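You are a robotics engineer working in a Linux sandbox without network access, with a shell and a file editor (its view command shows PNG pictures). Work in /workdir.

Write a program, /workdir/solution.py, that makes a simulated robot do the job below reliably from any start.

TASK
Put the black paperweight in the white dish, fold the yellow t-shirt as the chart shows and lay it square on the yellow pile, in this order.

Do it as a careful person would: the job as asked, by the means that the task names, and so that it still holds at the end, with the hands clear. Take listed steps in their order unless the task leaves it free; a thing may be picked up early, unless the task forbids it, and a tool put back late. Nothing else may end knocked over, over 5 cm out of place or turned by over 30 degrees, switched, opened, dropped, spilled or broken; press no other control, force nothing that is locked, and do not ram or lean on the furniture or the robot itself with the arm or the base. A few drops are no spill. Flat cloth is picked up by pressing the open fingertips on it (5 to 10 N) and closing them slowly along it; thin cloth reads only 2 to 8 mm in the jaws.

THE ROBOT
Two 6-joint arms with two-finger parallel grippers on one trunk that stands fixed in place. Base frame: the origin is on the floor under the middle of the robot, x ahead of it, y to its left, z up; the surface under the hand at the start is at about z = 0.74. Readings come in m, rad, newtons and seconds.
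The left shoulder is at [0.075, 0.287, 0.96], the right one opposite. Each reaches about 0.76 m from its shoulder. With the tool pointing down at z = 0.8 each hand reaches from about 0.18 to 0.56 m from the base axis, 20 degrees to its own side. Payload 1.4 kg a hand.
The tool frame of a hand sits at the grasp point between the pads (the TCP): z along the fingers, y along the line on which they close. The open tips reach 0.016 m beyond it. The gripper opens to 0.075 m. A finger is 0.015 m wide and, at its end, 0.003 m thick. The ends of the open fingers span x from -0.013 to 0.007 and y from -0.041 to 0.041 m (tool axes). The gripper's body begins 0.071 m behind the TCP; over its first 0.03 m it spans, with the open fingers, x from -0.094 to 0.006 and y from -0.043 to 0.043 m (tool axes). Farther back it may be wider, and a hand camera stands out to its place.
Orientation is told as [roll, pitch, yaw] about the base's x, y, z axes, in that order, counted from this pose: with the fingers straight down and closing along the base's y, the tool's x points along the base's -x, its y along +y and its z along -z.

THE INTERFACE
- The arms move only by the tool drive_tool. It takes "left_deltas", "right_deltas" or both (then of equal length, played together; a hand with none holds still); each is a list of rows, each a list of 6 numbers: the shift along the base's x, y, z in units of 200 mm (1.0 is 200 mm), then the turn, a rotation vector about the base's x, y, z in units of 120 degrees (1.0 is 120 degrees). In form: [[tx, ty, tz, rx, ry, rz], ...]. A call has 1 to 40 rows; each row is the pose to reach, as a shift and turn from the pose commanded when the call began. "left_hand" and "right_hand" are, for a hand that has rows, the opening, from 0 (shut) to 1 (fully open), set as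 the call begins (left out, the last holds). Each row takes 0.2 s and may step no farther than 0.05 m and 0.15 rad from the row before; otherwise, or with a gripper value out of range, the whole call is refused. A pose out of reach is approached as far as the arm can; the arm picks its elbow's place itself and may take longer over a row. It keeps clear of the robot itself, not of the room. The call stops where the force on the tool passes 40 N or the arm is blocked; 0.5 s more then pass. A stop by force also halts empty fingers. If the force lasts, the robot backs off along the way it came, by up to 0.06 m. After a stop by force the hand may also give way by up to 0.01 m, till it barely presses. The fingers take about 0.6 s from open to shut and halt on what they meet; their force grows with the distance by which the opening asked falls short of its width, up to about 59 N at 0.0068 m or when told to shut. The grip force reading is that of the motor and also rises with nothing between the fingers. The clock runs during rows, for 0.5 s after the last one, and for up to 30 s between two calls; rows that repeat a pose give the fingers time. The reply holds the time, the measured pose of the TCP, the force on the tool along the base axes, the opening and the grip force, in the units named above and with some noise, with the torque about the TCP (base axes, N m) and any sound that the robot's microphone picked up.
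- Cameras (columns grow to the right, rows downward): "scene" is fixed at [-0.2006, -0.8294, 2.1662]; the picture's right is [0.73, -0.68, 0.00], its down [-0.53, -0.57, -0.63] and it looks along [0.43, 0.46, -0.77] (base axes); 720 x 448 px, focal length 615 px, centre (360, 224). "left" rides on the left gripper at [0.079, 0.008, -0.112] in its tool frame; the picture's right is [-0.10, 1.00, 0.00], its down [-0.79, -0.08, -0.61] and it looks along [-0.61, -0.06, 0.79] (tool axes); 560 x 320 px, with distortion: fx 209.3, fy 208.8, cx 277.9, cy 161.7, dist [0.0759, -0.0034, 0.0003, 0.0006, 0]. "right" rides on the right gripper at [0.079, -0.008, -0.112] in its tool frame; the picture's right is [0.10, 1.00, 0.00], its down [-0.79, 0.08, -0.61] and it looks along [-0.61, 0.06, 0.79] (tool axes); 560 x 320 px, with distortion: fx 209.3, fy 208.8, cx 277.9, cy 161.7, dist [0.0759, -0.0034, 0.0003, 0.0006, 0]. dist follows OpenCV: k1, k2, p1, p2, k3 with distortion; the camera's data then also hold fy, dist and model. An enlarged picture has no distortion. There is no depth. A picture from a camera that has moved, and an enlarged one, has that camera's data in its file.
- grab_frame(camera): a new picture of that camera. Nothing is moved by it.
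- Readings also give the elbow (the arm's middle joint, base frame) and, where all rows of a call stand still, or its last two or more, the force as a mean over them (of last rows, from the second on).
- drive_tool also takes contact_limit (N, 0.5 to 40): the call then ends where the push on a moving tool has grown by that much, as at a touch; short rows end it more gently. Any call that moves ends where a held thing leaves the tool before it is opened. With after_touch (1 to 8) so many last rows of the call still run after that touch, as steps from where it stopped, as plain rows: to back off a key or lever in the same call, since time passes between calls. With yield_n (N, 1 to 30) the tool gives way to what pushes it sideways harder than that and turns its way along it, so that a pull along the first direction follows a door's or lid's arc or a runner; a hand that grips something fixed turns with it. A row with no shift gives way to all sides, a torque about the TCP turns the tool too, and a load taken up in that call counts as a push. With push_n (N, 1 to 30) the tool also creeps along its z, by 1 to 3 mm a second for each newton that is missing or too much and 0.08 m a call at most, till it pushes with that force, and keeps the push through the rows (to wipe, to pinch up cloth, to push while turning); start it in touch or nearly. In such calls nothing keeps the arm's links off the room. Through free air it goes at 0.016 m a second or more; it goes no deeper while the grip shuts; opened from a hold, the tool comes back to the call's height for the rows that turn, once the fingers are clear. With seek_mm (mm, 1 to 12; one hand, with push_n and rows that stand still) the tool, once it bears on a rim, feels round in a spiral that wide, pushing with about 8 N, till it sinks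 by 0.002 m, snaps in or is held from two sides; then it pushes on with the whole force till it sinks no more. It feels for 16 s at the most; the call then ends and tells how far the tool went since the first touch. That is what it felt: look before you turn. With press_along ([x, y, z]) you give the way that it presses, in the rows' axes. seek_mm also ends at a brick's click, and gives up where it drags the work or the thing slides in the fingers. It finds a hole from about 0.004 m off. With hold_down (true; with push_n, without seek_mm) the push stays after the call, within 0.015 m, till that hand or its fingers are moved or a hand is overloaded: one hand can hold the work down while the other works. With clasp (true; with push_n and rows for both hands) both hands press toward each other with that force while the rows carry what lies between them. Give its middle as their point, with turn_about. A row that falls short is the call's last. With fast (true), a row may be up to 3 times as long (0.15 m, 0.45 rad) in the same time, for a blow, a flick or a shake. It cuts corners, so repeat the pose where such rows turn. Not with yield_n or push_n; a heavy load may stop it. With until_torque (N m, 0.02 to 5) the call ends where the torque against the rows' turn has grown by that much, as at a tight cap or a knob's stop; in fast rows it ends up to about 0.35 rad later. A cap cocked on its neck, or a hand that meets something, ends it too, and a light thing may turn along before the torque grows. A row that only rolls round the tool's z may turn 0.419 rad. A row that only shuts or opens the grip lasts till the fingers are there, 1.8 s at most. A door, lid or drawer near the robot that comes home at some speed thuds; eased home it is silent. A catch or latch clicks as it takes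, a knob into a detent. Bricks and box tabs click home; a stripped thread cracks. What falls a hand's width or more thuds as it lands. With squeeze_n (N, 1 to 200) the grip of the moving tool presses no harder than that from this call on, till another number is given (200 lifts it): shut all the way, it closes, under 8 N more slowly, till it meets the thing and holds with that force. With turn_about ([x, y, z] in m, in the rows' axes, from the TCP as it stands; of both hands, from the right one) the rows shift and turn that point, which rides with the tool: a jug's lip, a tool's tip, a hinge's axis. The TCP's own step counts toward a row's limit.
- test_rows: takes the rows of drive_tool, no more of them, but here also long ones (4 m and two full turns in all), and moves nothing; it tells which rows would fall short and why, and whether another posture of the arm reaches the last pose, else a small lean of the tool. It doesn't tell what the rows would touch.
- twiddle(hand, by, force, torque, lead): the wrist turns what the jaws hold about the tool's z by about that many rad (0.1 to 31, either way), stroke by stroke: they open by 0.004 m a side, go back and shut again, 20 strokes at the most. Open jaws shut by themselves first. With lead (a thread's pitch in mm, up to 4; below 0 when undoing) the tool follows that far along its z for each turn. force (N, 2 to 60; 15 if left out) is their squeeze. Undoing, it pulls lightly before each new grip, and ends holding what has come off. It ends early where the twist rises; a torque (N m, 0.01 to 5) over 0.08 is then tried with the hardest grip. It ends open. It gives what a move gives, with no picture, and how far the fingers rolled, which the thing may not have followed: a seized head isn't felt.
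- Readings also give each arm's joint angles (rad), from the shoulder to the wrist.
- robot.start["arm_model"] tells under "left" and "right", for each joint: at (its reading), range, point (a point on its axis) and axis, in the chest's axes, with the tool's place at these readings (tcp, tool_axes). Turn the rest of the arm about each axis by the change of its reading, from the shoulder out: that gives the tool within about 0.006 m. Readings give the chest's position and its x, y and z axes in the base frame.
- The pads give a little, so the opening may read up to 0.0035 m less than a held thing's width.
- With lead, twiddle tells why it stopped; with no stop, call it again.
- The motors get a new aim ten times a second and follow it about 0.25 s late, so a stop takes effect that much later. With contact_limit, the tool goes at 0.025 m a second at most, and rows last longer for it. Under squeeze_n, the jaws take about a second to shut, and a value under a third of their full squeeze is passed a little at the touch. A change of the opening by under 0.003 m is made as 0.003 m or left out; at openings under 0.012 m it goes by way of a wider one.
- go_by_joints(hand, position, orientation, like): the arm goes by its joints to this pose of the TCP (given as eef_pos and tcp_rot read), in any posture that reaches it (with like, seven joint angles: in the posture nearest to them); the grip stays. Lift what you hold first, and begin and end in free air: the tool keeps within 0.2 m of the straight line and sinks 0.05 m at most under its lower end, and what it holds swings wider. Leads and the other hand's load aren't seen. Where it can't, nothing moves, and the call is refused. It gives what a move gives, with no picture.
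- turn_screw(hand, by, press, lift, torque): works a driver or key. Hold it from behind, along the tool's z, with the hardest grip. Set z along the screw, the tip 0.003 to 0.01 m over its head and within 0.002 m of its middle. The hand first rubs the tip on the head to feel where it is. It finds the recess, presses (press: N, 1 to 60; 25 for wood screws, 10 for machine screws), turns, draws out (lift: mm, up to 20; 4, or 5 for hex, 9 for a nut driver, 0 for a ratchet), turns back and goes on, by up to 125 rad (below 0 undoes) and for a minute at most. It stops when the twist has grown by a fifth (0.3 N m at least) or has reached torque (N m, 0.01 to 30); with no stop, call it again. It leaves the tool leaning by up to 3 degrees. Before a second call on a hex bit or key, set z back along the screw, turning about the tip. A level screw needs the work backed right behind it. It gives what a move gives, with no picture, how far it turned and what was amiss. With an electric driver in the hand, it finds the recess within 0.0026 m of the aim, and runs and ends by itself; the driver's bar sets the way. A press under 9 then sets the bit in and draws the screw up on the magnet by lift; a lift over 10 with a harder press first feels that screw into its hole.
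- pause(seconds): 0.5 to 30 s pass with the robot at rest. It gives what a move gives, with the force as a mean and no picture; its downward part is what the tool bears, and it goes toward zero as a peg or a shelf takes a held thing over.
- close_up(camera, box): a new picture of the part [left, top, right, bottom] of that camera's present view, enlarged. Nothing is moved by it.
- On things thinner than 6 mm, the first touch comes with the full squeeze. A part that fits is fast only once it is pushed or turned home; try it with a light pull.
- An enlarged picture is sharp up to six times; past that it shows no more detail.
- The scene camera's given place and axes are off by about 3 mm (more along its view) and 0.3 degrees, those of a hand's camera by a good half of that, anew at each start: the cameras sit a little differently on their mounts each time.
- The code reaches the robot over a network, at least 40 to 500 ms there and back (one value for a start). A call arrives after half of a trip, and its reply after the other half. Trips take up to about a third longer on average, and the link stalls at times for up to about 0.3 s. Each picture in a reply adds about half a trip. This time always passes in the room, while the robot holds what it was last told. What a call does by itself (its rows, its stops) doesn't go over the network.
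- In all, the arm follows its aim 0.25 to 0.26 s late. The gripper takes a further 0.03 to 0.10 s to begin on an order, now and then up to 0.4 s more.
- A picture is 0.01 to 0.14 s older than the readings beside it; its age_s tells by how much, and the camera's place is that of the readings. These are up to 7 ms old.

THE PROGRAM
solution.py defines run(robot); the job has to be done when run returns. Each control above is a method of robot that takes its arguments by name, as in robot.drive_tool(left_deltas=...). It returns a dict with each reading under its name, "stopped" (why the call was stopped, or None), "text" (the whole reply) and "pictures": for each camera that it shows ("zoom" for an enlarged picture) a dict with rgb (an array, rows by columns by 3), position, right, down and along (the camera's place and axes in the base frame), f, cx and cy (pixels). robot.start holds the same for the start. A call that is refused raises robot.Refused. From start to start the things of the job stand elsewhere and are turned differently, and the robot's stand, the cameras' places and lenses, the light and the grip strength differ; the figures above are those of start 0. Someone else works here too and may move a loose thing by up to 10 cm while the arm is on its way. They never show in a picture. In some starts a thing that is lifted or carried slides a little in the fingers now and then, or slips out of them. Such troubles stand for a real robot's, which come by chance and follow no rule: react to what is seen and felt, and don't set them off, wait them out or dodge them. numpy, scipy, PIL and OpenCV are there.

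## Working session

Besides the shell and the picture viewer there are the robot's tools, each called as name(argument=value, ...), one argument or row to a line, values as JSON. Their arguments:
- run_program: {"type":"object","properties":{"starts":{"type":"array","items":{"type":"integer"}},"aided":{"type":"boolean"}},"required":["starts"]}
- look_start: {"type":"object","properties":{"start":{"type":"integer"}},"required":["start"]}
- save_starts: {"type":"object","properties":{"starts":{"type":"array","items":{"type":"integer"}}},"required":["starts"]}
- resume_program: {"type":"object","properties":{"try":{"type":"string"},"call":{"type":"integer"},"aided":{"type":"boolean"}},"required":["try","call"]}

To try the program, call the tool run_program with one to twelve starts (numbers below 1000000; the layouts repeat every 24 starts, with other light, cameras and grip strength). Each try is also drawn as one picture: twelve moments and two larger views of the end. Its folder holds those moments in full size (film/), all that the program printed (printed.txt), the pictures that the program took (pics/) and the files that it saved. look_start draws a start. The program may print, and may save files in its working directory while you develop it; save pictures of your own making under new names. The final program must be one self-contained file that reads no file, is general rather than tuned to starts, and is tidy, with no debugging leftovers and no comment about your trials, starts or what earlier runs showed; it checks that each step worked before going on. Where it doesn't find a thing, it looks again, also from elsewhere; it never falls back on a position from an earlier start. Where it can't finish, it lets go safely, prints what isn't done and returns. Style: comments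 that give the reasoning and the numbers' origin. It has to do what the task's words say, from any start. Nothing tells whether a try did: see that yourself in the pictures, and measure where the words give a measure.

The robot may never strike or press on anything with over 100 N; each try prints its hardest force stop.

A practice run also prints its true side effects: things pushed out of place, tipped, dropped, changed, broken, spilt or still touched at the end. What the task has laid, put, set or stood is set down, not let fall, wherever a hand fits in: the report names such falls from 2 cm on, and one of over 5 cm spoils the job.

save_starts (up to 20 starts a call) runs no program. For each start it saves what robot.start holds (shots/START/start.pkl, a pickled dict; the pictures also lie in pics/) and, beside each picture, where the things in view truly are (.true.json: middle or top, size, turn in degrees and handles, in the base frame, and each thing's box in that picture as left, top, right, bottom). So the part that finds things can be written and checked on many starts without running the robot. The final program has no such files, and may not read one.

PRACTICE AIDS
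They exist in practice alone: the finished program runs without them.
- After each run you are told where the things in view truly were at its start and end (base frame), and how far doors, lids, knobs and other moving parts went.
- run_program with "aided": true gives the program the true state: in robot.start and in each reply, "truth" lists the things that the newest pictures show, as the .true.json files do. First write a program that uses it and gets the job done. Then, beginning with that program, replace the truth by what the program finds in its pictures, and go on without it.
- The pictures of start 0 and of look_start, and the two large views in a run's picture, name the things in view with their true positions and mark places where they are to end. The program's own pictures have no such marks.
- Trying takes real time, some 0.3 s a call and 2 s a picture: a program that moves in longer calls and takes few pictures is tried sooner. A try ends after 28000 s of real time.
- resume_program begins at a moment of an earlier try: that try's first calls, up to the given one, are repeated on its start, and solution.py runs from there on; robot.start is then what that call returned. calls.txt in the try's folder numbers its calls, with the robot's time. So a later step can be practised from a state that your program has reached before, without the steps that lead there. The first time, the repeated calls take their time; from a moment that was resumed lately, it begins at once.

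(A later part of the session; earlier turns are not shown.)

View /tmp/sheet.png

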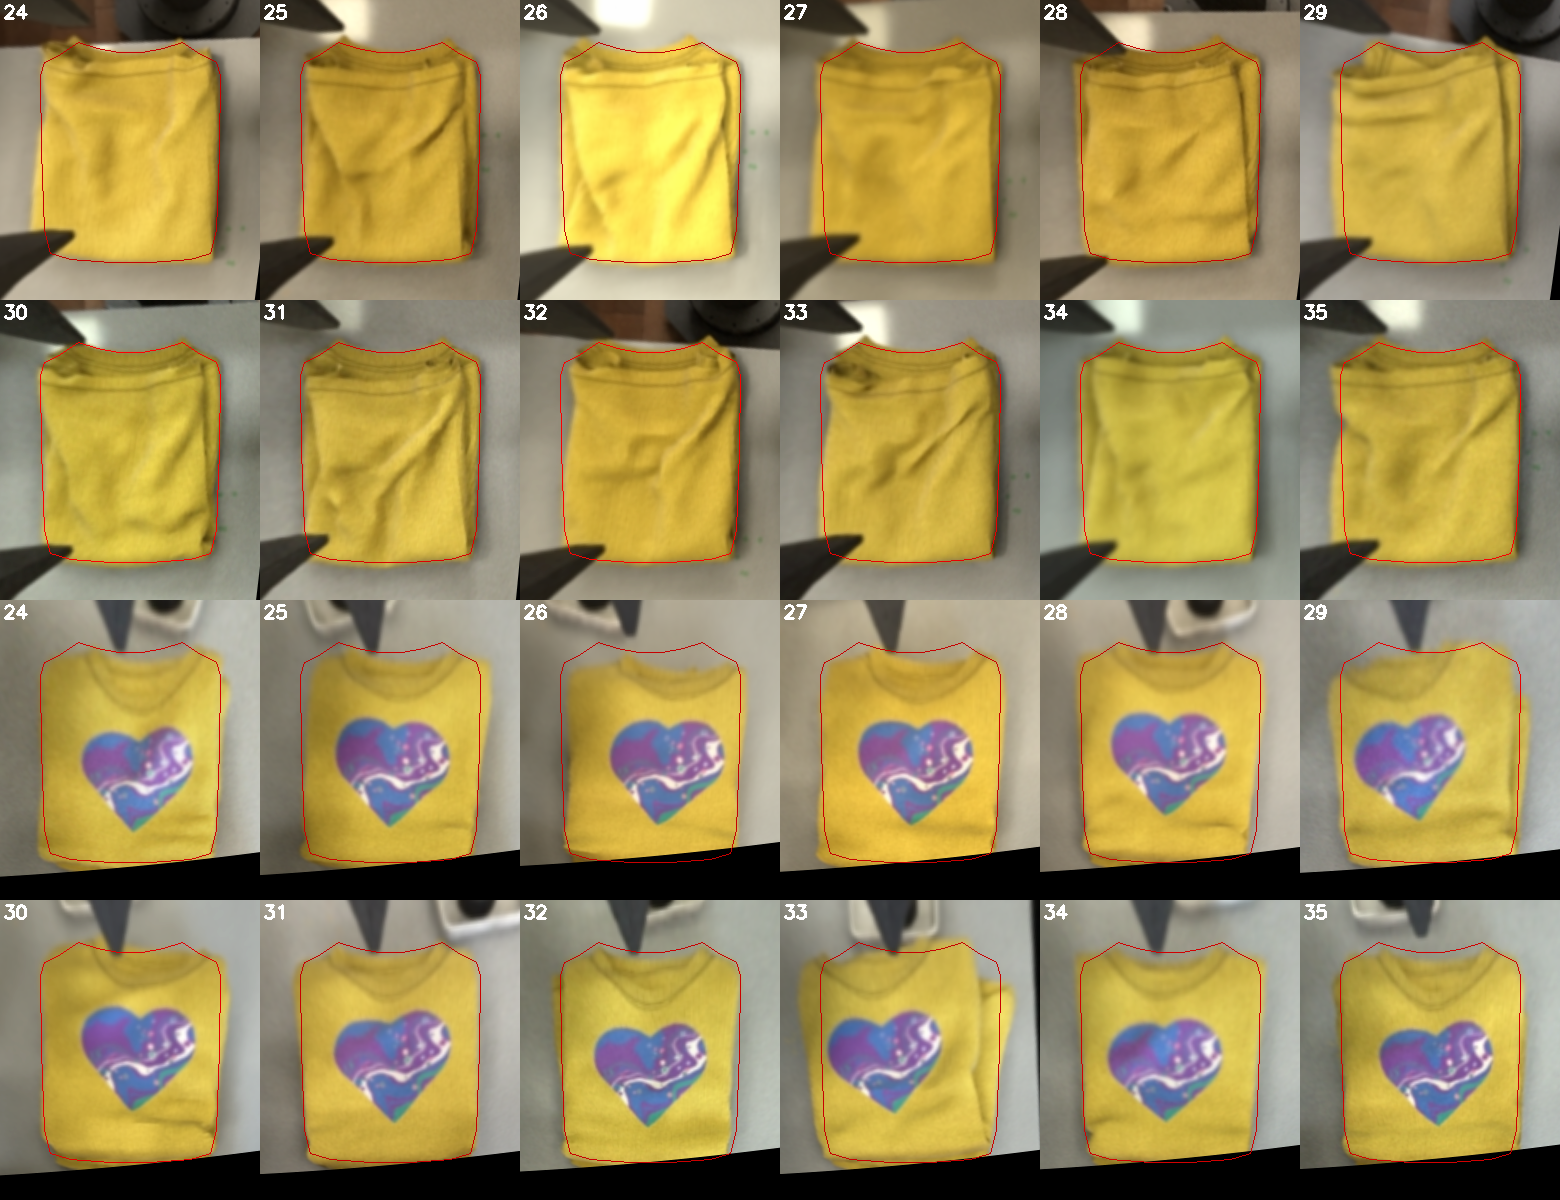

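```bash
cd /workdir; ls; ls dev; wc -l dev/*.py; cat dev/core.py
```

```text
dev
dev_bak43
dev_bak47
dev_bak49
pics
runs
shots
solution.py
start0
an12.py
an9.py
build.py
camfit.py
camfit2.py
camfit3.py
camfit4.py
cols.py
core.py
dbg.py
e1.py
e10.py
e11.py
e12.py
e13.py
e14.py
e15.py
e16.py
e17.py
e18.py
e19.py
e2.py
e20.py
e21.py
e22.py
e23.py
e24.py
e25.py
e26.py
e27.py
e28.py
e29.py
e3.py
e30.py
e31.py
e4.py
e5.py
e6.py
e7.py
e8.py
e9.py
ed.py
find.py
fitcal.py
fitcal2.py
fitcal3.py
gfit.py
gfit2.py
grid.py
job1.py
job2.py
job3.py
job4.py
kin.py
late.py
lg.sh
lib0.py
lib1.py
off.py
pin.sh
pks.py
rect.py
see.py
sh.py
sheet.py
side2.py
side3.py
side4.py
side5.py
sm.sh
spheres.pkl
steps.py
t1.py
tmpl.py
var.py
zs.py
    23 dev/an12.py
    17 dev/an9.py
    14 dev/build.py
    58 dev/camfit.py
    43 dev/camfit2.py
    45 dev/camfit3.py
    46 dev/camfit4.py
    11 dev/cols.py
   543 dev/core.py
    91 dev/dbg.py
    24 dev/e1.py
    12 dev/e10.py
     6 dev/e11.py
    20 dev/e12.py
     4 dev/e13.py
    11 dev/e14.py
    10 dev/e15.py
    12 dev/e16.py
     9 dev/e17.py
     8 dev/e18.py
     8 dev/e19.py
    32 dev/e2.py
    12 dev/e20.py
    38 dev/e21.py
     4 dev/e22.py
     6 dev/e23.py
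    15 dev/e24.py
     7 dev/e25.py
     5 dev/e26.py
     7 dev/e27.py
     7 dev/e28.py
    22 dev/e29.py
    15 dev/e3.py
    31 dev/e30.py
     7 dev/e31.py
    32 dev/e4.py
    27 dev/e5.py
    19 dev/e6.py
    61 dev/e7.py
    28 dev/e8.py
    30 dev/e9.py
     2 dev/ed.py
     8 dev/find.py
    23 dev/fitcal.py
    36 dev/fitcal2.py
    19 dev/fitcal3.py
    27 dev/gfit.py
    36 dev/gfit2.py
    19 dev/grid.py
   168 dev/job1.py
   247 dev/job2.py
    94 dev/job3.py
   144 dev/job4.py
    31 dev/kin.py
    87 dev/late.py
    70 dev/lib0.py
   122 dev/lib1.py
    41 dev/off.py
    12 dev/pks.py
    27 dev/rect.py
   121 dev/see.py
    12 dev/sh.py
    18 dev/sheet.py
    30 dev/side2.py
    65 dev/side3.py
    59 dev/side4.py
    55 dev/side5.py
    86 dev/steps.py
    18 dev/t1.py
    28 dev/tmpl.py
     1 dev/var.py
     8 dev/zs.py
  3134 total
import re
from collections import namedtuple
from contextlib import suppress
from itertools import chain

import cv2
import numpy as np
from scipy.optimize import least_squares
from scipy.spatial import cKDTree
from scipy.spatial.transform import Rotation

LEFT, RIGHT = "left", "right"
SIDE = {LEFT: 1, RIGHT: -1}
TABLE = 0.74
# Empty fingertips travel this high: 0.035 m over the paperweight on the pile.
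CLEAR_HEIGHT = 0.84
FULL_OPENING = 0.075
UP = np.array([0.0, 0.0, 1.0])
# Tool axes with the fingers straight down and closing along the base's y.
FINGERS_DOWN = np.diag([-1.0, 1.0, -1.0])
# The middle of the fingers' ends, in the tool frame (from the robot's description).
TIP = np.array([-0.003, 0.0, 0.016])
# From there to the hand's camera, and the middle of what it sees past the fingers.
CAMERA = np.array([0.082, 0.0, -0.128])
CLEAR_VIEW = np.array([-0.28, 0.0, 0.96])

# The joints act as springs (N m/rad) behind dry friction, which leaves each so many
# rad short of its aim. Both follow from comparing the commands with the readings.
STIFFNESS = np.array([80.0, 80.0, 80.0, 13.0, 10.0, 10.0])
FRICTION = np.array([0.003, 0.020, 0.012, 0.010, 0.011, 0.011])

# A goal for a hand: where the fingertips truly are, the tool's axes, and how hard (N)
# the tips press down.
Pose = namedtuple("Pose", "tip axes press", defaults=[0.0])
FELL_SHORT = "the robot kept clear of itself and fell short"


class Trouble(Exception):
    """A step did not work and cannot be put right."""


class OutOfReach(Trouble):
    """No posture of the arm gives the pose."""


def vec(*values):
    return np.array(values, float)


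def unit(v):
    return v / np.linalg.norm(v)


def rotation(rotvec):
    return cv2.Rodrigues(np.asarray(rotvec, float))[0]


def turn_between(a, b):
    """The rotation vector that takes the axes a to the axes b."""
    return Rotation.from_matrix(b @ a.T).as_rotvec()


def heading(degrees):
    return vec(np.cos(np.radians(degrees)), np.sin(np.radians(degrees)), 0)


def bearing(v):
    return np.degrees(np.arctan2(v[1], v[0]))


def tool_axes(yaw, tilt=0.0, roll=0.0):
    """Fingers down, their tips swung toward the heading yaw by tilt and to its left by
    roll (degrees). With no roll the jaws close on a level line across that heading."""
    turn = Rotation.from_euler("ZXY", [yaw, roll, -tilt], degrees=True)
    return turn.as_matrix() @ FINGERS_DOWN


def lean(toward, tilt):
    """The turn that swings the fingertips toward this heading by tilt (degrees)."""
    return rotation(heading(toward - 90) * np.radians(tilt))


def touching(pose):
    """The pose with the lowest corner of the fingers' ends where their middle was."""
    return Pose(pose.tip + pose.axes[:, 0] * 0.008 * np.clip(pose.axes[2, 0] / 0.15, -1, 1), pose.axes)


def raised(pose, height):
    return Pose(pose.tip + height * UP, pose.axes)


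class Frame:
    """A place on the table: u runs along the heading yaw, v to its left."""

    def __init__(self, x, y, yaw):
        self.origin, self.yaw = vec(x, y, TABLE), yaw
        self.u, self.v = heading(yaw), heading(yaw + 90)

    def __call__(self, u, v, height=0.0):
        return self.origin + u * self.u + v * self.v + height * UP

    def local(self, points):
        return (np.asarray(points) - self.origin) @ np.c_[self.u, self.v]


class Arm:
    """The kinematics of one arm, as read and as it truly is."""

    # The true arm differs from the read one by an offset of each joint (6 values), by
    # a shift of the fingertips in mid reach (3) and one of the camera on its mount (3).
    # These are their usual sizes, from the robot's description.
    USUAL_ERROR = np.r_[np.radians([0.8, 0.8, 0.8, 2.5, 2.5, 2.0]), 0.005, 0.005, 0.0015, [0.002] * 3]

    def __init__(self, name, model, chest):
        self.name = name
        self.joints = [i for i, (low, high) in enumerate(model["range"]) if high > low]
        self.zero, self.limits, self.points, self.axes = (
            np.array(model[key])[self.joints] for key in ("at", "range", "point", "axis"))
        self.points = self.points + chest
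        self.axes /= np.linalg.norm(self.axes, axis=1, keepdims=True)
        self.tcp = np.array(model["tcp"]) + chest
        self.tool = Rotation.from_matrix(np.array(model["tool_axes"]).T).as_matrix()
        self.base = self.points[0] * [1, 1, 0]
        self.error = np.zeros(12)
        self.mid_jacobian = np.zeros((3, 6))
        ahead = -20 * SIDE[name]
        self.mid, _ = self.solve(Pose(self.base + 0.45 * heading(ahead) + TABLE * UP, tool_axes(ahead)), self.zero)
        self.mid_jacobian = self.read_pose(self.mid)[2][:3]

    def read_pose(self, q):
        """The TCP, the tool's axes and the fingertips' Jacobian that the readings q imply."""
        turn, shift, points, axes = np.eye(3), np.zeros(3), [], []
        for point, axis, angle in zip(self.points, self.axes, q - self.zero):
            points.append(turn @ point + shift)
            axes.append(turn @ axis)
            turn = turn @ rotation(axis * angle)
            shift = points[-1] - turn @ point
        tcp, tool, axes = turn @ self.tcp + shift, turn @ self.tool, np.array(axes)
        return tcp, tool, np.r_[np.cross(axes, tcp + tool @ TIP - np.array(points)).T, axes.T]

    def true_pose(self, q, error=None):
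        """The true fingertips, tool axes and Jacobian at the readings q."""
        error = self.error if error is None else error
        tcp, tool, jacobian = self.read_pose(q + error[:6])
        return tcp + tool @ TIP + error[6:9] - self.mid_jacobian @ error[:6], tool, jacobian

    def solve(self, pose, q, margin=0.0, error=None):
        """The readings that bring the hand truly to the pose, and by how much they miss it."""
        low, high = self.limits[:, 0] + margin, self.limits[:, 1] - margin
        # Under 0.6 rad the elbow is nearly straight, and the arm strays from its readings.
        low[2] = 0.6 + margin
        # Out of reach, the hand rather leans than leaves its place.
        weight = np.repeat([1.0, 0.05], 3)
        q = np.clip(q, low, high)
        for _ in range(40):
            tip, tool, jacobian = self.true_pose(q, error)
            miss = weight * np.r_[pose.tip - tip, turn_between(tool, pose.axes)]
            free = np.ones(6, bool)
            while True:
                usable = weight[:, None] * jacobian * free
                step = usable.T @ np.linalg.solve(usable @ usable.T + 1e-5 * np.eye(6), miss)
                blocked = free & (((q <= low) & (step < 0)) | ((q >= high) & (step > 0)))
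                if not blocked.any():
                    break
                free &= ~blocked
            if np.abs(step).max() < 3e-4:
                break
            q = np.clip(q + step * min(1.0, 0.4 / np.abs(step).max()), low, high)
        return q, np.linalg.norm(miss)

    def reaches(self, pose):
        """Whether both the true joints and their readings keep clear of their limits."""
        return (self.solve(pose, self.mid, 0.12, np.zeros(12))[1] < 2e-4
                and self.solve(pose, self.mid, 0.03)[1] < 2e-4)

    def bearing(self, point):
        return bearing(point - self.base)


class Hands:
    """Moves both arms through true fingertip poses."""

    def __init__(self, robot):
        self.robot, self.state = robot, dict(robot.start)
        chest = np.array(self.state["chest position"])
        self.arm = {h: Arm(h, self.state["arm_model"][h], chest) for h in SIDE}
        self.command, self.aim, self.lead, self.goal = {}, {}, {}, {}
        self.shut = dict.fromkeys(SIDE, False)
        for hand in SIDE:
            self.start_from_reading(hand)

    def call(self, control, **arguments):
        reply = getattr(self.robot, control)(**arguments)
        self.state.update(reply)
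        return reply

    def angles(self, hand):
        return np.array(self.state[hand + "_joint angles"])[self.arm[hand].joints]

    def reading(self, hand):
        turn = Rotation.from_euler("xyz", self.state[hand + "_tcp_rot"]).as_matrix()
        return np.array(self.state[hand + "_eef_pos"]), turn @ FINGERS_DOWN

    def where(self, hand):
        return Pose(*self.arm[hand].true_pose(self.angles(hand))[:2])

    def opening(self, hand):
        return self.state[hand + "_opening"]

    def holds(self, hand):
        """Two layers of cloth read 0.0014 m and more; empty jaws read under 0.0004 m."""
        return self.shut[hand] and self.opening(hand) > 0.0006

    def start_from_reading(self, hand):
        """At the start and after a stop the robot's command is its measured pose."""
        self.command[hand] = Pose(*self.reading(hand))
        self.aim[hand], self.lead[hand] = self.angles(hand), np.zeros(6)
        self.goal[hand] = self.where(hand)

    def take_stock(self, hand):
        """After a row that fell short the robot's command is unknown: this sets it anew."""
        self.command[hand] = Pose(*self.reading(hand))
        with suppress(self.robot.Refused):
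            self.call("go_by_joints", hand=hand, position=list(self.state[hand + "_eef_pos"]),
                      orientation=list(self.state[hand + "_tcp_rot"]), like=list(self.state[hand + "_joint angles"]))

    def command_for(self, hand, pose):
        """The pose to command so that the soft joints end at the wanted one: each is
        led by its friction, and wound up by the torque that the press takes."""
        arm = self.arm[hand]
        q, _ = arm.solve(pose, self.aim[hand])
        q = q - arm.true_pose(q)[2][2] * pose.press / STIFFNESS
        # The friction changes sides within the first 0.004 rad of a move.
        self.lead[hand] = np.clip(self.lead[hand] + (q - self.aim[hand]) / 0.002, -1, 1)
        self.aim[hand] = q
        return Pose(*arm.read_pose(q + FRICTION * self.lead[hand])[:2])

    def move(self, paths, speed=0.2, opening=None, rest=0, **options):
        """Takes the hands together through their lists of poses, at no more than speed
        (m/s), and stays for rest rows. The opening (m) is set first. Returns why the
        robot stopped short, or None."""
        paths = {h: [path] if isinstance(path, Pose) else path for h, path in paths.items()}
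        commands = []
        for ends in zip(*paths.values()):
            starts = [self.goal[h] for h in paths]
            # A row lasts 0.2 s. A turn of 1 rad counts as a way of 0.25 m.
            way = max(max(np.linalg.norm(b.tip - a.tip), 0.25 * np.linalg.norm(turn_between(a.axes, b.axes)),
                          0.004 * abs(b.press - a.press)) for a, b in zip(starts, ends))
            steps = max(1, int(np.ceil(way / (0.2 * speed))))
            commands += [{h: self.command_for(h, between(a, b, (i + 1) / steps)) for h, a, b in zip(paths, starts, ends)}
                         for i in range(steps)]
            self.goal.update(zip(paths, ends))
        commands += commands[-1:] * rest
        if opening is not None:
            options.update({hand + "_hand": opening / FULL_OPENING for hand in paths})
            self.shut.update(dict.fromkeys(paths, opening == 0))
        shortfalls = 0
        while commands:
            pending = list(commands)
            reply = self.call("drive_tool", **self.next_rows(commands), **options)
            stopped, short = reply["stopped"], re.search(r"out of reach.*?row (\d+)", reply["text"])
            if short and not stopped:
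                # Such a row ends its call, but the poses after it may be within reach.
                for hand in paths:
                    self.take_stock(hand)
                commands, shortfalls = pending[int(short[1]):], shortfalls + 1
                if shortfalls == 3 or len(commands) <= rest:
                    stopped = FELL_SHORT
            if stopped:
                for hand in paths:
                    self.start_from_reading(hand)
                return stopped
        return None

    def next_rows(self, commands):
        """Takes the rows of one call from the commands: up to 40, of 0.05 m and 0.15 rad at most."""
        origin = {hand: self.command[hand] for hand in commands[0]}
        rows = {hand + "_deltas": [] for hand in origin}
        for _ in range(40):
            if not commands:
                break
            steps = [(self.command[hand], command) for hand, command in commands[0].items()]
            parts = np.ceil(max(max(np.linalg.norm(b.tip - a.tip) / 0.049,
                                    np.linalg.norm(turn_between(a.axes, b.axes)) / 0.147, 1) for a, b in steps))
            for (hand, start), (a, b) in zip(origin.items(), steps):
                row = self.command[hand] = between(a, b, 1 / parts)
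                rows[hand + "_deltas"].append(
                    np.r_[(row.tip - start.tip) / 0.2, turn_between(start.axes, row.axes) / np.radians(120)].tolist())
            if parts == 1:
                commands.pop(0)
        return rows

    def shift(self, hands, by, **options):
        return self.move({h: Pose(self.goal[h].tip + by, self.goal[h].axes) for h in hands}, **options)

    def set_down(self):
        """Lowers whatever is held till it rests on something, lets go and rises."""
        holding = list(filter(self.holds, SIDE))
        if holding:
            # The limit lies above the joints' friction.
            self.move({h: raised(self.goal[h], TABLE + 0.01 - self.goal[h].tip[2]) for h in holding}, contact_limit=18)
            self.move({h: self.goal[h] for h in holding}, opening=FULL_OPENING, rest=2)
            self.shift(holding, 0.06 * UP)

    def come_down(self, goals, height, **options):
        """Goes down to this height over the goals and returns them, shifted by what the
        joints' friction left the hands short on the way: it does the same further down."""
        stopped = self.move({h: [raised(goal, height + more) for more in (0.03, 0.01)] for h, goal in goals.items()},
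                            speed=0.1, **options)
        short = {h: self.goal[h].tip - self.where(h).tip for h in goals}
        if stopped or max(map(np.linalg.norm, short.values())) > 0.02:
            return None
        goals = {h: Pose(goal.tip + short[h] * [1, 1, 0], goal.axes) for h, goal in goals.items()}
        return None if self.move({h: raised(goal, height) for h, goal in goals.items()}, speed=0.1) else goals

    def first_reached(self, hand, poses):
        pose = next(filter(self.arm[hand].reaches, poses), None)
        if pose is None:
            raise OutOfReach(f"the {hand} hand does not reach where it has to go")
        return pose

    def level(self, hand, tip, yaw, least=0.0, most=50.0):
        """The pose at tip with level jaws and the least tilt that the arm reaches."""
        return self.first_reached(hand, (Pose(tip, tool_axes(yaw, tilt)) for tilt in np.arange(least, most + 1, 2.5)))

    def leaning(self, hand, tip, axes):
        """The pose at tip with these axes, leant away from the shoulder as far as it takes."""
        away = self.arm[hand].bearing(tip)
        return self.first_reached(hand, (Pose(tip, lean(away, tilt) @ axes) for tilt in np.arange(0, 66, 2.5)))

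    def look_at(self, hand, target, distance, yaw, tilt=0.0, opening=FULL_OPENING):
        """A view of the target from this distance, past the fingers."""
        leant = (lean(self.arm[hand].bearing(target), more) @ tool_axes(yaw, tilt) for more in np.arange(0, 66, 2.5))
        pose = self.first_reached(hand, (Pose(target - axes @ (distance * CLEAR_VIEW + CAMERA), axes) for axes in leant))
        self.travel({hand: pose}, opening=opening, rest=2)
        return self.look(hand)

    def travel(self, goals, **options):
        """Takes empty hands to their goals, over all that lies on the table."""
        paths = {}
        for hand, goal in goals.items():
            start = self.goal[hand]
            paths[hand] = [raised(pose, max(0.0, CLEAR_HEIGHT - pose.tip[2])) for pose in (start, goal)] + [goal]
        if self.move(paths, speed=0.25, **options) not in (None, FELL_SHORT):
            raise Trouble("an arm was stopped on its way")

    def park(self, hand):
        self.travel({hand: self.level(hand, vec(0.3, 0.36 * SIDE[hand], 0.93), 0)})

    def look(self, hand):
        picture = self.call("grab_frame", camera=hand)["pictures"][hand]
        return View(picture, self.arm[hand], self.angles(hand), *self.reading(hand))


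def between(a, b, share):
    return Pose(a.tip + share * (b.tip - a.tip), rotation(share * turn_between(a.axes, b.axes)) @ a.axes,
                a.press + share * (b.press - a.press))


# ---------------------------------------------------------------------------- seeing

# Lack of blue, as a share of the brightness: about 0.28 on the cloth and under 0.08 on
# the table, whatever the light. The cloth's edge is half way.
YELLOW = 0.165


def sample(image, pixels):
    """The image's values at these (column, row) places; pixel centres lie at halves."""
    at = np.asarray(pixels, np.float32) - 0.5
    flat = at.ndim == 2
    values = cv2.remap(image, at[None] if flat else at, None, cv2.INTER_LINEAR, borderMode=cv2.BORDER_CONSTANT)
    return values[0] if flat else values


class View:
    """A picture of a hand camera, placed by the present calibration of its arm."""

    def __init__(self, picture, arm, angles, tcp, tool):
        self.arm, self.angles = arm, angles
        self.mount = tool.T @ (picture["position"] - tcp) - TIP
        self.mount_axes = tool.T @ np.c_[picture["right"], picture["down"], picture["along"]]
        self.lens = np.array([[picture["f"], 0, picture["cx"]],
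                              [0, picture.get("fy", picture["f"]), picture["cy"]], [0, 0, 1]])
        self.distortion = np.array(picture.get("dist", np.zeros(5)), float)
        self.rgb = cv2.GaussianBlur(picture["rgb"].astype(np.float32), (0, 0), 0.7)
        red, green, blue = cv2.split(self.rgb)
        self.yellow = (np.minimum(red, 1.15 * green) - blue) / (red + green + blue + 30)
        self.yellow[green < 0.72 * red] = 0  # brown wood is no cloth
        self.edge_rays, self.beside_rays = self.cloth_edges()

    def camera(self, error=None):
        error = self.arm.error if error is None else error
        tip, tool, _ = self.arm.true_pose(self.angles, error)
        return tip + tool @ (self.mount + error[9:]), tool @ self.mount_axes

    def rays(self, pixels):
        if not len(pixels):
            return np.zeros((0, 3))
        flat = cv2.undistortPoints(np.asarray(pixels, float).reshape(-1, 1, 2), self.lens, self.distortion)[:, 0]
        return np.c_[flat, np.ones(len(flat))]

    def on_plane(self, rays, z, error=None):
        """Where the rays meet the height z; rays near the horizon end far away."""
        place, axes = self.camera(error)
        rays = rays @ axes.T
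        return place + rays * ((place[2] - z) / np.maximum(-rays[:, 2], 0.05))[:, None]

    def pixels(self, points):
        place, axes = self.camera()
        seen = (points - place) @ axes
        flat = seen[..., :2] / np.maximum(seen[..., 2:], 1e-3)
        square = (flat ** 2).sum(-1, keepdims=True)
        # The tangential terms move a point by under half a pixel; past the picture's
        # corners the radial ones would fold back.
        k1, k2 = self.distortion[:2]
        flat = flat * np.where(square < 4, 1 + k1 * square + k2 * square ** 2, 2)
        return flat * np.diag(self.lens)[:2] + self.lens[:2, 2]

    def cloth_edges(self):
        """Rays to where yellow cloth borders on the table, and to one pixel farther out."""
        contours, _ = cv2.findContours((self.yellow > YELLOW).astype(np.uint8), cv2.RETR_LIST, cv2.CHAIN_APPROX_NONE)
        points = [contour[::2, 0] + 0.5 for contour in contours if len(contour) > 60]
        if not points:
            return np.zeros((2, 0, 3))
        points = np.vstack(points)
        smooth = cv2.GaussianBlur(self.yellow, (0, 0), 1.2)
        outward = -np.c_[sample(cv2.Sobel(smooth, -1, 1, 0), points), sample(cv2.Sobel(smooth, -1, 0, 1), points)]
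        outward /= np.linalg.norm(outward, axis=1, keepdims=True) + 1e-9
        here, next_out = sample(self.yellow, points), sample(self.yellow, points + outward)
        points = points + outward * np.clip((here - YELLOW) / np.maximum(here - next_out, 1e-3), 0, 1.5)[:, None]
        # The table is about 0.8 as bright as the cloth, the fingers in front of it 0.3.
        # A roll of cloth has a shadow beside it, up to 8 pixels wide.
        inside, good = sample(self.rgb, points - 3 * outward)[:, 1], False
        for way in 3, 8:
            good = good | ((sample(self.rgb, points + way * outward)[:, 1] > 0.55 * inside)
                           & (sample(self.yellow, points + (way + 1) * outward) < 0.75 * YELLOW))
        good &= (points > 4).all(1) & (points < np.array(self.yellow.shape[::-1]) - 4).all(1)
        return self.rays(points[good]), self.rays(points[good] + outward[good])

    def outline(self, low, high):
        """The cloth's edges in the base frame, for cloth that bulges between the heights
        low and high: the camera sees the foot of a side that faces it, else the top.
        Gives the points, their outward normals and the size of a pixel across each."""
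        place = self.camera()[0]
        points = self.on_plane(self.edge_rays, high)
        along = np.cross(self.edge_rays, np.c_[(self.beside_rays - self.edge_rays)[:, 1::-1] * [1, -1], 0 * points[:, 0]])
        normals = along @ self.camera()[1].T * [1, 1, 0]
        across = self.on_plane(self.beside_rays, high) - points
        pixel = (across * normals).sum(1) / (np.linalg.norm(normals, axis=1) + 1e-12)
        normals = normals * (np.sign(pixel) / (np.linalg.norm(normals, axis=1) + 1e-12))[:, None]
        heights = np.where(((place - points) * normals).sum(1) > 0, low, high)
        return self.on_plane(self.edge_rays, heights), normals, np.abs(pixel) + 1e-9


class Shape:
    """A symmetric outline, as close points with their outward normals."""

    def __init__(self, left_half):
        self.corners = np.array(left_half + [(u, -v) for u, v in left_half[::-1]], float)
        points, normals = [], []
        for a, b in zip(self.corners, np.roll(self.corners, -1, axis=0)):
            count = max(1, int(np.linalg.norm(b - a) / 0.002))
            points += [a + (b - a) * (i + 0.5) / count for i in range(count)]
            normals += [unit(vec(a[1] - b[1], b[0] - a[0]))] * count
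        self.points, self.normals = np.array(points), np.array(normals)
        # Edges that face another way count as farther off: 0.03 m for a radian.
        self.tree = cKDTree(np.c_[self.points, 0.03 * self.normals])

    def match(self, frame, points, normals, gate):
        """Which edge points lie within gate of this outline, and the nearest place on it."""
        local, facing = frame.local(points), frame.local(frame.origin + normals)
        nearest = self.tree.query(np.c_[local, 0.03 * facing])[1]
        good = np.linalg.norm(local - self.points[nearest], axis=1) < gate
        return good & ((facing * self.normals[nearest]).sum(1) > 0.8), nearest


# Half of the flat shirt's outline (u from the hem, v from the middle), as the cameras
# measure it: hem corner, armpit, cuff, shoulder, collar.
HALF_SHIRT = [(0, 0.1668), (0.262, 0.1672), (0.249, 0.205), (0.341, 0.262), (0.392, 0.180), (0.420, 0.108),
              (0.432, 0.078), (0.446, 0.055), (0.439, 0.036), (0.434, 0.015)]
FLAT_SHIRT = Shape(HALF_SHIRT)
SHIRT_HEIGHTS = TABLE + 0.001, TABLE + 0.004


def calibrate(views, shirt, gates):
    """Fits the flat shirt's place and the errors of the arms to the views together.
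    Returns the shirt's frame and the number of edge points that agree with it."""
    arms = list({view.arm.name: view.arm for view in views}.values())
    usual = np.tile(Arm.USUAL_ERROR, len(arms))
    for gate in gates:
        matches = []
        for view in views:
            points, normals, pixel = view.outline(*SHIRT_HEIGHTS)
            good, nearest = FLAT_SHIRT.match(shirt, points, normals, gate + 2 * pixel)
            # Neighbouring points err alike, so each counts as much less sure than a pixel.
            doubt = 4 * np.hypot(pixel[good], 0.001)
            matches.append((view, view.edge_rays[good], points[good, 2], nearest[good], doubt))

        def misfit(x):
            frame, errors = Frame(*x[:3]), dict(zip(arms, x[3:].reshape(-1, 12)))
            parts = []
            for view, rays, heights, nearest, doubt in matches:
                off = frame.local(view.on_plane(rays, heights, errors[view.arm])) - FLAT_SHIRT.points[nearest]
                off = (off * FLAT_SHIRT.normals[nearest]).sum(1)
                parts.append(off / doubt / (1 + (3 * off / gate) ** 2) ** 0.25)
            return np.concatenate(parts + [x[3:] / usual])

        x = np.concatenate([shirt.origin[:2], [shirt.yaw]] + [arm.error for arm in arms])
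        x = least_squares(misfit, x, x_scale=np.r_[0.01, 0.01, 1.0, usual], max_nfev=3).x
        shirt = Frame(*x[:3])
        for arm, error in zip(arms, x[3:].reshape(-1, 12)):
            arm.error = error
    return shirt, [len(match[1]) for match in matches]


def refit(shape, frame, views, near, gates=(0.03, 0.015, 0.006, 0.004), heights=SHIRT_HEIGHTS):
    """Moves the frame until the part of the shape for which near(u, v) holds lies on the
    edges seen. Returns the new frame and the share of that part that was found."""
    points, normals, pixel = map(np.concatenate, zip(*(view.outline(*heights) for view in views)))
    wanted = near(*shape.points.T)
    pivot = shape.points[wanted].mean(0)
    start = frame

    def placed(x):
        turned = Frame(0, 0, start.yaw + x[2])
        return Frame(*(start(*pivot) - turned(*pivot))[:2] + x[:2], turned.yaw)

    x = np.zeros(3)
    for gate in gates:
        good, nearest = shape.match(placed(x), points, normals, gate + pixel)
        good &= wanted[nearest]

        def misfit(x):
            off = ((placed(x).local(points[good]) - shape.points[nearest[good]]) * shape.normals[nearest[good]]).sum(1)
            # A part is seldom more than 0.02 m and 10 degrees from where it was.
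            return np.r_[off / (4 * np.hypot(pixel[good], 0.001)) / (1 + (3 * off / gate) ** 2) ** 0.25,
                         x / [0.02, 0.02, 10]]

        x = least_squares(misfit, x, x_scale=[0.01, 0.01, 5], max_nfev=5).x
    if not good.any():
        return frame, 0.0
    found = cKDTree(placed(x).local(points[good])).query(shape.points[wanted])[0] < 0.006
    return placed(x), found.mean()
```

```bash
cd /workdir; cat dev/see.py dev/job1.py
```

```text
def rough_place(shape, view, heights, yaws, middle, reach):
    """Where, within reach of middle, the shape best covers the cloth's edges in this view."""
    points, normals, _ = view.outline(*heights)
    near = np.linalg.norm(points - view.camera()[0], axis=1) < 0.65
    points, normals = points[near], normals[near]
    best, cell = (-1, None), 0.01
    bins = [np.arange(m - reach, m + reach, cell) for m in middle[:2]]
    # Each edge point votes for the places of the shape that would explain it.
    for yaw in yaws:
        axes = np.array([heading(yaw)[:2], heading(yaw + 90)[:2]])
        seen, known = np.nonzero(normals[:, :2] @ (shape.normals[::5] @ axes).T > 0.96)
        votes, xs, ys = np.histogram2d(*(points[seen, :2] - shape.points[::5][known] @ axes).T, bins=bins)
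        votes = cv2.GaussianBlur(votes, (0, 0), 1.5)
        i, j = np.unravel_index(votes.argmax(), votes.shape)
        if votes[i, j] > best[0]:
            best = votes[i, j], Frame(xs[i] + cell / 2, ys[j] + cell / 2, yaw)
    return best[1]


def everywhere(u, v):
    return np.isfinite(u)


class Edges:
    """The cloth's edges in some views, to be measured along straight stretches."""

    def __init__(self, views, heights):
        self.points, self.normals, _ = map(np.concatenate, zip(*(view.outline(*heights) for view in views)))

    def beyond(self, frame, u, v, facing, length=0.04, gate=0.04):
        """How far beyond (u, v) the edge lies that faces this way (degrees from u), or nan."""
        out, along = heading(facing)[:2], heading(facing + 90)[:2]
        local = frame.local(self.points) - (u, v)
        near = (np.abs(local @ along) < length / 2) & (np.abs(local @ out) < gate)
        near &= frame.local(frame.origin + self.normals) @ out > 0.7
        return np.median(local[near] @ out) if near.sum() > 2 else np.nan


# A shirt of the pile, from its middle, as the cameras measure it; the collar points along u.
PILE = Shape([(-0.112, 0.02), (-0.109, 0.06), (-0.103, 0.08), (-0.08, 0.086), (0, 0.089), (0.075, 0.09),
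              (0.088, 0.086), (0.096, 0.07), (0.108, 0.052), (0.102, 0.033), (0.098, 0.012)])
OVER_PILE = 0.042
PILE_TOP = TABLE + OVER_PILE
PILE_HEIGHTS = TABLE + 0.01, TABLE + 0.032
DISH_SIZE = 0.1, 0.09
DISH_FLOOR, DISH_RIM = TABLE + 0.004, TABLE + 0.016
WEIGHT_WIDTH, WEIGHT_HEIGHT = 0.046, 0.024


def find_pile(view, middle, reach):
    pile = rough_place(PILE, view, PILE_HEIGHTS, range(-30, 31, 5), middle, reach)
    pile, share = refit(PILE, pile, [view], everywhere, (0.02, 0.01, 0.006), PILE_HEIGHTS)
    dbg('pile',pile.origin[:2],round(pile.yaw,1),round(share,2))  #D
    return pile if share > 0.5 else None


def plan_view(view, middle, reach, z, cell):
    """The picture as seen from straight above at the height z, with rows along x and
    columns along y, and the place of each of its cells."""
    steps = np.arange(-reach, reach, cell)
    places = np.dstack(np.meshgrid(middle[0] + steps, middle[1] + steps, [z], indexing="ij"))
    return sample(view.rgb, view.pixels(places)), places


def find_dish(view, middle, reach, partly_hidden=False):
    """The middle of the dish's floor, found by the rim: a bright line on four sides."""
    cell = 0.002
    image, places = plan_view(view, middle, reach + 0.07, DISH_RIM, cell)
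    white = np.log(image.min(2) + 5)
    # What is left when all that is narrower than 0.018 m is taken away, is no rim.
    lines = np.minimum(cv2.morphologyEx(white, cv2.MORPH_TOPHAT, np.ones((9, 9))), 0.15)
    x, y = np.meshgrid(*[cell * np.arange(-40, 41)] * 2, indexing="ij")
    coloured = cv2.blur(np.float32(image.min(2) < 0.65 * image.max(2)), (51, 51))
    within = (np.linalg.norm(places[..., :2] - middle[:2], axis=2) < reach) & (coloured < 0.12)
    best = (0, None)
    for yaw in np.radians(np.arange(0, 180, 6)):
        local, sides = (x * np.cos(yaw) + y * np.sin(yaw), y * np.cos(yaw) - x * np.sin(yaw)), []
        for axis, sign in ((0, 1), (0, -1), (1, 1), (1, -1)):
            beyond = sign * local[axis] - DISH_SIZE[axis] / 2
            stretch = np.abs(local[1 - axis]) < DISH_SIZE[1 - axis] / 2 - 0.008
            rim, outside = (stretch * np.exp(-((beyond - at) / wide) ** 2)
                            for at, wide in ((-0.002, 0.002), (0.008, 0.004)))
            sides.append(cv2.filter2D(lines, -1, rim / rim.sum() - outside / outside.sum()))
        # The weaker sides count most: other things give one or two good lines, too.
        weights = [0, 0.45, 0.25, 0.1] if partly_hidden else [0.35, 0.35, 0.2, 0.1]
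        score = np.tensordot(weights, np.sort(sides, axis=0), 1) * within
        at = np.unravel_index(score.argmax(), score.shape)
        if score[at] > best[0]:
            best = score[at], vec(*places[at][:2], DISH_FLOOR)
    dbg('dish',best[1],round(best[0],3))  #D
    # The dish scores 0.08 to 0.12. The chart's lines of text score up to 0.04, and up to
    # 0.055 where a side may be missing.
    return best[1] if best[0] > (0.075 if partly_hidden else 0.047) else None


def find_weight(view, middle, reach, floor):
    """The middle of the paperweight's foot, if it stands at the height floor."""
    cell = 0.002
    image, places = plan_view(view, middle, reach + 0.05, floor + WEIGHT_HEIGHT / 2, cell)
    bright = image.max(2)
    bright[bright == 0] = np.median(bright)  # outside the picture
    bright = bright / (cv2.morphologyEx(bright, cv2.MORPH_CLOSE, np.ones((41, 41))) + 1e-3)
    # It is about a quarter as bright as all that it can stand on. The lower shares part
    # it from a shadow.
    darks = [cv2.morphologyEx(np.uint8(bright <= share), cv2.MORPH_CLOSE, np.ones((3, 3))) for share in (0.42, 0.34, 0.27)]
    best = (0.012, None)
    for contour in chain(*(cv2.findContours(dark, cv2.RETR_EXTERNAL, cv2.CHAIN_APPROX_SIMPLE)[0] for dark in darks)):
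        hull = cv2.convexHull(contour)
        (column, row), sides, _ = cv2.minAreaRect(hull)
        centre = places[0, 0] + cell * vec(row, column, 0)
        # Seen aslant it is longer by its height, and its nearer top looks larger.
        sight = centre - view.camera()[0]
        long = WEIGHT_WIDTH + WEIGHT_HEIGHT * np.linalg.norm(sight[:2] / sight[2])
        misfit = np.abs(cell * np.sort(sides) - (WEIGHT_WIDTH, long)) @ (1, 0.5)
        whole = hull.min() > 0 and hull.max() < len(bright) - 1
        if misfit < best[0] and whole and cv2.contourArea(contour) > 0.7 * cv2.contourArea(hull):
            best = misfit, vec(*(centre - 0.003 * unit(sight))[:2], floor)
    dbg('weight',best[1],round(best[0],4))  #D
    return best[1]


# ---------------------------------------------------------------------------- first look

def survey(hands):
    """Finds the flat shirt, and learns from it where hands and cameras truly are."""
    for y in (0.24, 0.14, 0.32):
        hands.travel({LEFT: hands.level(LEFT, vec(0.38, y, 0.94), -75),
                      RIGHT: hands.level(RIGHT, vec(0.36, y - 0.38, 0.94), 80)}, opening=FULL_OPENING, rest=2)
        views = [hands.look(hand) for hand in SIDE]
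        shirt = rough_place(FLAT_SHIRT, views[0], SHIRT_HEIGHTS, range(-20, 21, 4), (0.3, 0.1), 0.3)
        shirt, counts = calibrate(views, shirt, (0.06, 0.04, 0.02, 0.01))
        if min(counts) > 60:
            # Other heights, headings and tilts tell the joints' errors apart.
            for u, v, height, turn, tilt in (0.27, 0.19, 0.13, -40, 0), (0.12, 0.15, 0.16, 30, -5), (0.09, 0.16, 0.09, -40, -10):
                goals = {}
                for hand, side in SIDE.items():
                    tip = np.maximum(shirt(u, side * v, height), (0.27, -1, 0))
                    goals[hand] = hands.level(hand, tip, hands.arm[hand].bearing(tip) + side * turn, tilt)
                hands.travel(goals, rest=2)
                views += [hands.look(hand) for hand in SIDE]
                shirt, counts = calibrate(views, shirt, (0.025, 0.01, 0.005))
            hands.surveyed(shirt,counts)  #D
            if min(counts) > 60:
                return shirt
        for arm in hands.arm.values():
            arm.error = np.zeros(12)
    raise Trouble("the shirt was not found lying flat")


# ---------------------------------------------------------------------------- the paperweight

# Places on the robot's right, and headings, from which to search that side of the table.
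SEARCH = ((0.44, -0.3), 90), ((0.5, -0.38), 90), ((0.5, -0.2), 90), ((0.4, -0.3), 0), ((0.58, -0.28), 0)
RIGHT_SIDE = vec(0.48, -0.27)


def right_side(hands):
    """Returns search(find), which yields what find makes of one view after another of the
    table's right side. Each picture is taken when it is first needed."""
    views = []

    def search(find):
        for i, (place, yaw) in enumerate(SEARCH):
            if i == len(views):
                views.append(hands.look_at(RIGHT, vec(*place, DISH_RIM), 0.42, yaw))
            found = find(views[i])
            if found is not None:
                yield found

    return search


def first(findings, what):
    for found in findings:
        if found is not None:
            return found
    raise Trouble(f"the {what} was not found")


def piles(search):
    return search(lambda view: find_pile(view, vec(0.38, -0.28), 0.2))


def confirm_dish(hands, near):
    """The dish and the view that shows it from close by, if it is near there."""
    for _ in range(2):
        view = hands.look_at(RIGHT, near, 0.25, hands.arm[RIGHT].bearing(near))
        near, before = find_dish(view, near, 0.13), near
        if near is None:
            return None
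        if np.linalg.norm(near - before) < 0.03:
            return near, view
    return None


def spot_weight(view, middle, reach, pile):
    """The paperweight on the pile, or else at the table's height."""
    weight = find_weight(view, middle, reach, PILE_TOP)
    if weight is not None and (np.abs(pile.local(weight)) < (0.11, 0.09)).all():
        return weight
    return find_weight(view, middle, reach, DISH_FLOOR)


def around_weight(foot, axes):
    """The pose with the pads around the paperweight and the tips 0.007 m over its foot."""
    return Pose(foot + 0.008 * axes[:, 2] * [1, 1, 0] + 0.007 * UP, axes)


def confirm_weight(hands, near, pile, tilt):
    """The paperweight, if it is near there, looked at from close by till it stays put."""
    for _ in range(3):
        view = hands.look_at(RIGHT, near, 0.2, hands.arm[RIGHT].bearing(near), tilt)
        near, before = spot_weight(view, near, 0.12, pile), near
        if near is None or np.linalg.norm(near - before) < 0.02:
            break
    return near


def take_weight(hands, weight, tilt):
    grip = around_weight(weight, hands.level(RIGHT, weight, hands.arm[RIGHT].bearing(weight), tilt).axes)
    grips = hands.come_down({RIGHT: grip}, 0.025)
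    if grips and not hands.move(grips, speed=0.06):
        hands.move(grips, opening=0, squeeze_n=30, rest=2, tag='grip')  #T
    return holds_weight(hands)


def holds_weight(hands):
    return abs(hands.opening(RIGHT) - WEIGHT_WIDTH) < 0.008


def carry_weight(hands, dish, tilt):
    """Carries the paperweight low to the dish and sets it down. Returns whether it got there."""
    # Its foot passes 0.015 m over the pile, so that it has not far to fall if it slips.
    height = PILE_TOP + 0.015 - DISH_FLOOR
    lift = max(0.015, DISH_FLOOR + height + 0.007 - hands.goal[RIGHT].tip[2])
    if hands.shift([RIGHT], lift * UP, speed=0.06):
        return False
    for _ in range(2):
        put = around_weight(dish, tool_axes(hands.arm[RIGHT].bearing(dish), tilt))
        if hands.move({RIGHT: raised(put, height)}, speed=0.12, rest=1, tag='carry') or not holds_weight(hands):  #T
            return False
        # The dish may have been moved. The load hides part of it, so trust only a clear sight.
        seen = find_dish(hands.look(RIGHT), dish, 0.11, partly_hidden=True)
        if seen is None or np.linalg.norm(seen - dish) < 0.025:
            break
        dish = seen
    goals = hands.come_down({RIGHT: put}, 0.018)
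    return goals and not hands.move({RIGHT: goals[RIGHT]._replace(press=2)}, speed=0.04, rest=1, tag='put')  #T


def weights(hands, search, pile):
    """Yields places where the paperweight seems to be, the pile's top first."""
    view = hands.look_at(RIGHT, pile(0, 0, OVER_PILE), 0.28, hands.arm[RIGHT].bearing(pile.origin))
    on_pile = spot_weight(view, pile.origin, 0.13, pile)
    if on_pile is not None:
        yield on_pile
    yield from search(lambda view: spot_weight(view, RIGHT_SIDE, 0.3, pile))


def put_weight_in_dish(hands):
    """Returns the pile, which is looked for on the way."""
    hands.park(LEFT)
    known = []
    for _ in range(6):
        search = right_side(hands)
        dishes = chain(known, search(lambda view: find_dish(view, RIGHT_SIDE, 0.3)))
        dish, view = first((confirm_dish(hands, near) for near in dishes), "dish")
        known = [dish]
        weight = find_weight(view, dish, 0.06, DISH_FLOOR)
        pile = first(piles(search), "pile")
        # Farther from the middle it would be on the rim.
        if weight is not None and np.linalg.norm(weight - dish) < 0.016:
            hands.park(RIGHT)
            return pile
        # Gripped with the tilt that the dish's distance calls for, it arrives level.
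        away = hands.arm[RIGHT].bearing(dish)
        tilt = np.degrees(np.arccos(-hands.level(RIGHT, dish + 0.06 * UP + 0.005 * heading(away), away, 5).axes[2, 2]))
        places = chain([] if weight is None else [weight], weights(hands, search, pile))
        weight = first((confirm_weight(hands, near, pile, tilt) for near in places), "paperweight")
        hands.things()  #D
        if take_weight(hands, weight, tilt) and carry_weight(hands, dish, tilt):
            # Wider open, the fingers would push the dish.
            hands.move({RIGHT: hands.goal[RIGHT]}, opening=WEIGHT_WIDTH + 0.01)
        hands.set_down()
        hands.shift([RIGHT], 0.05 * UP, speed=0.1)
        hands.things()  #D
    raise Trouble("the paperweight is not in the dish")
```

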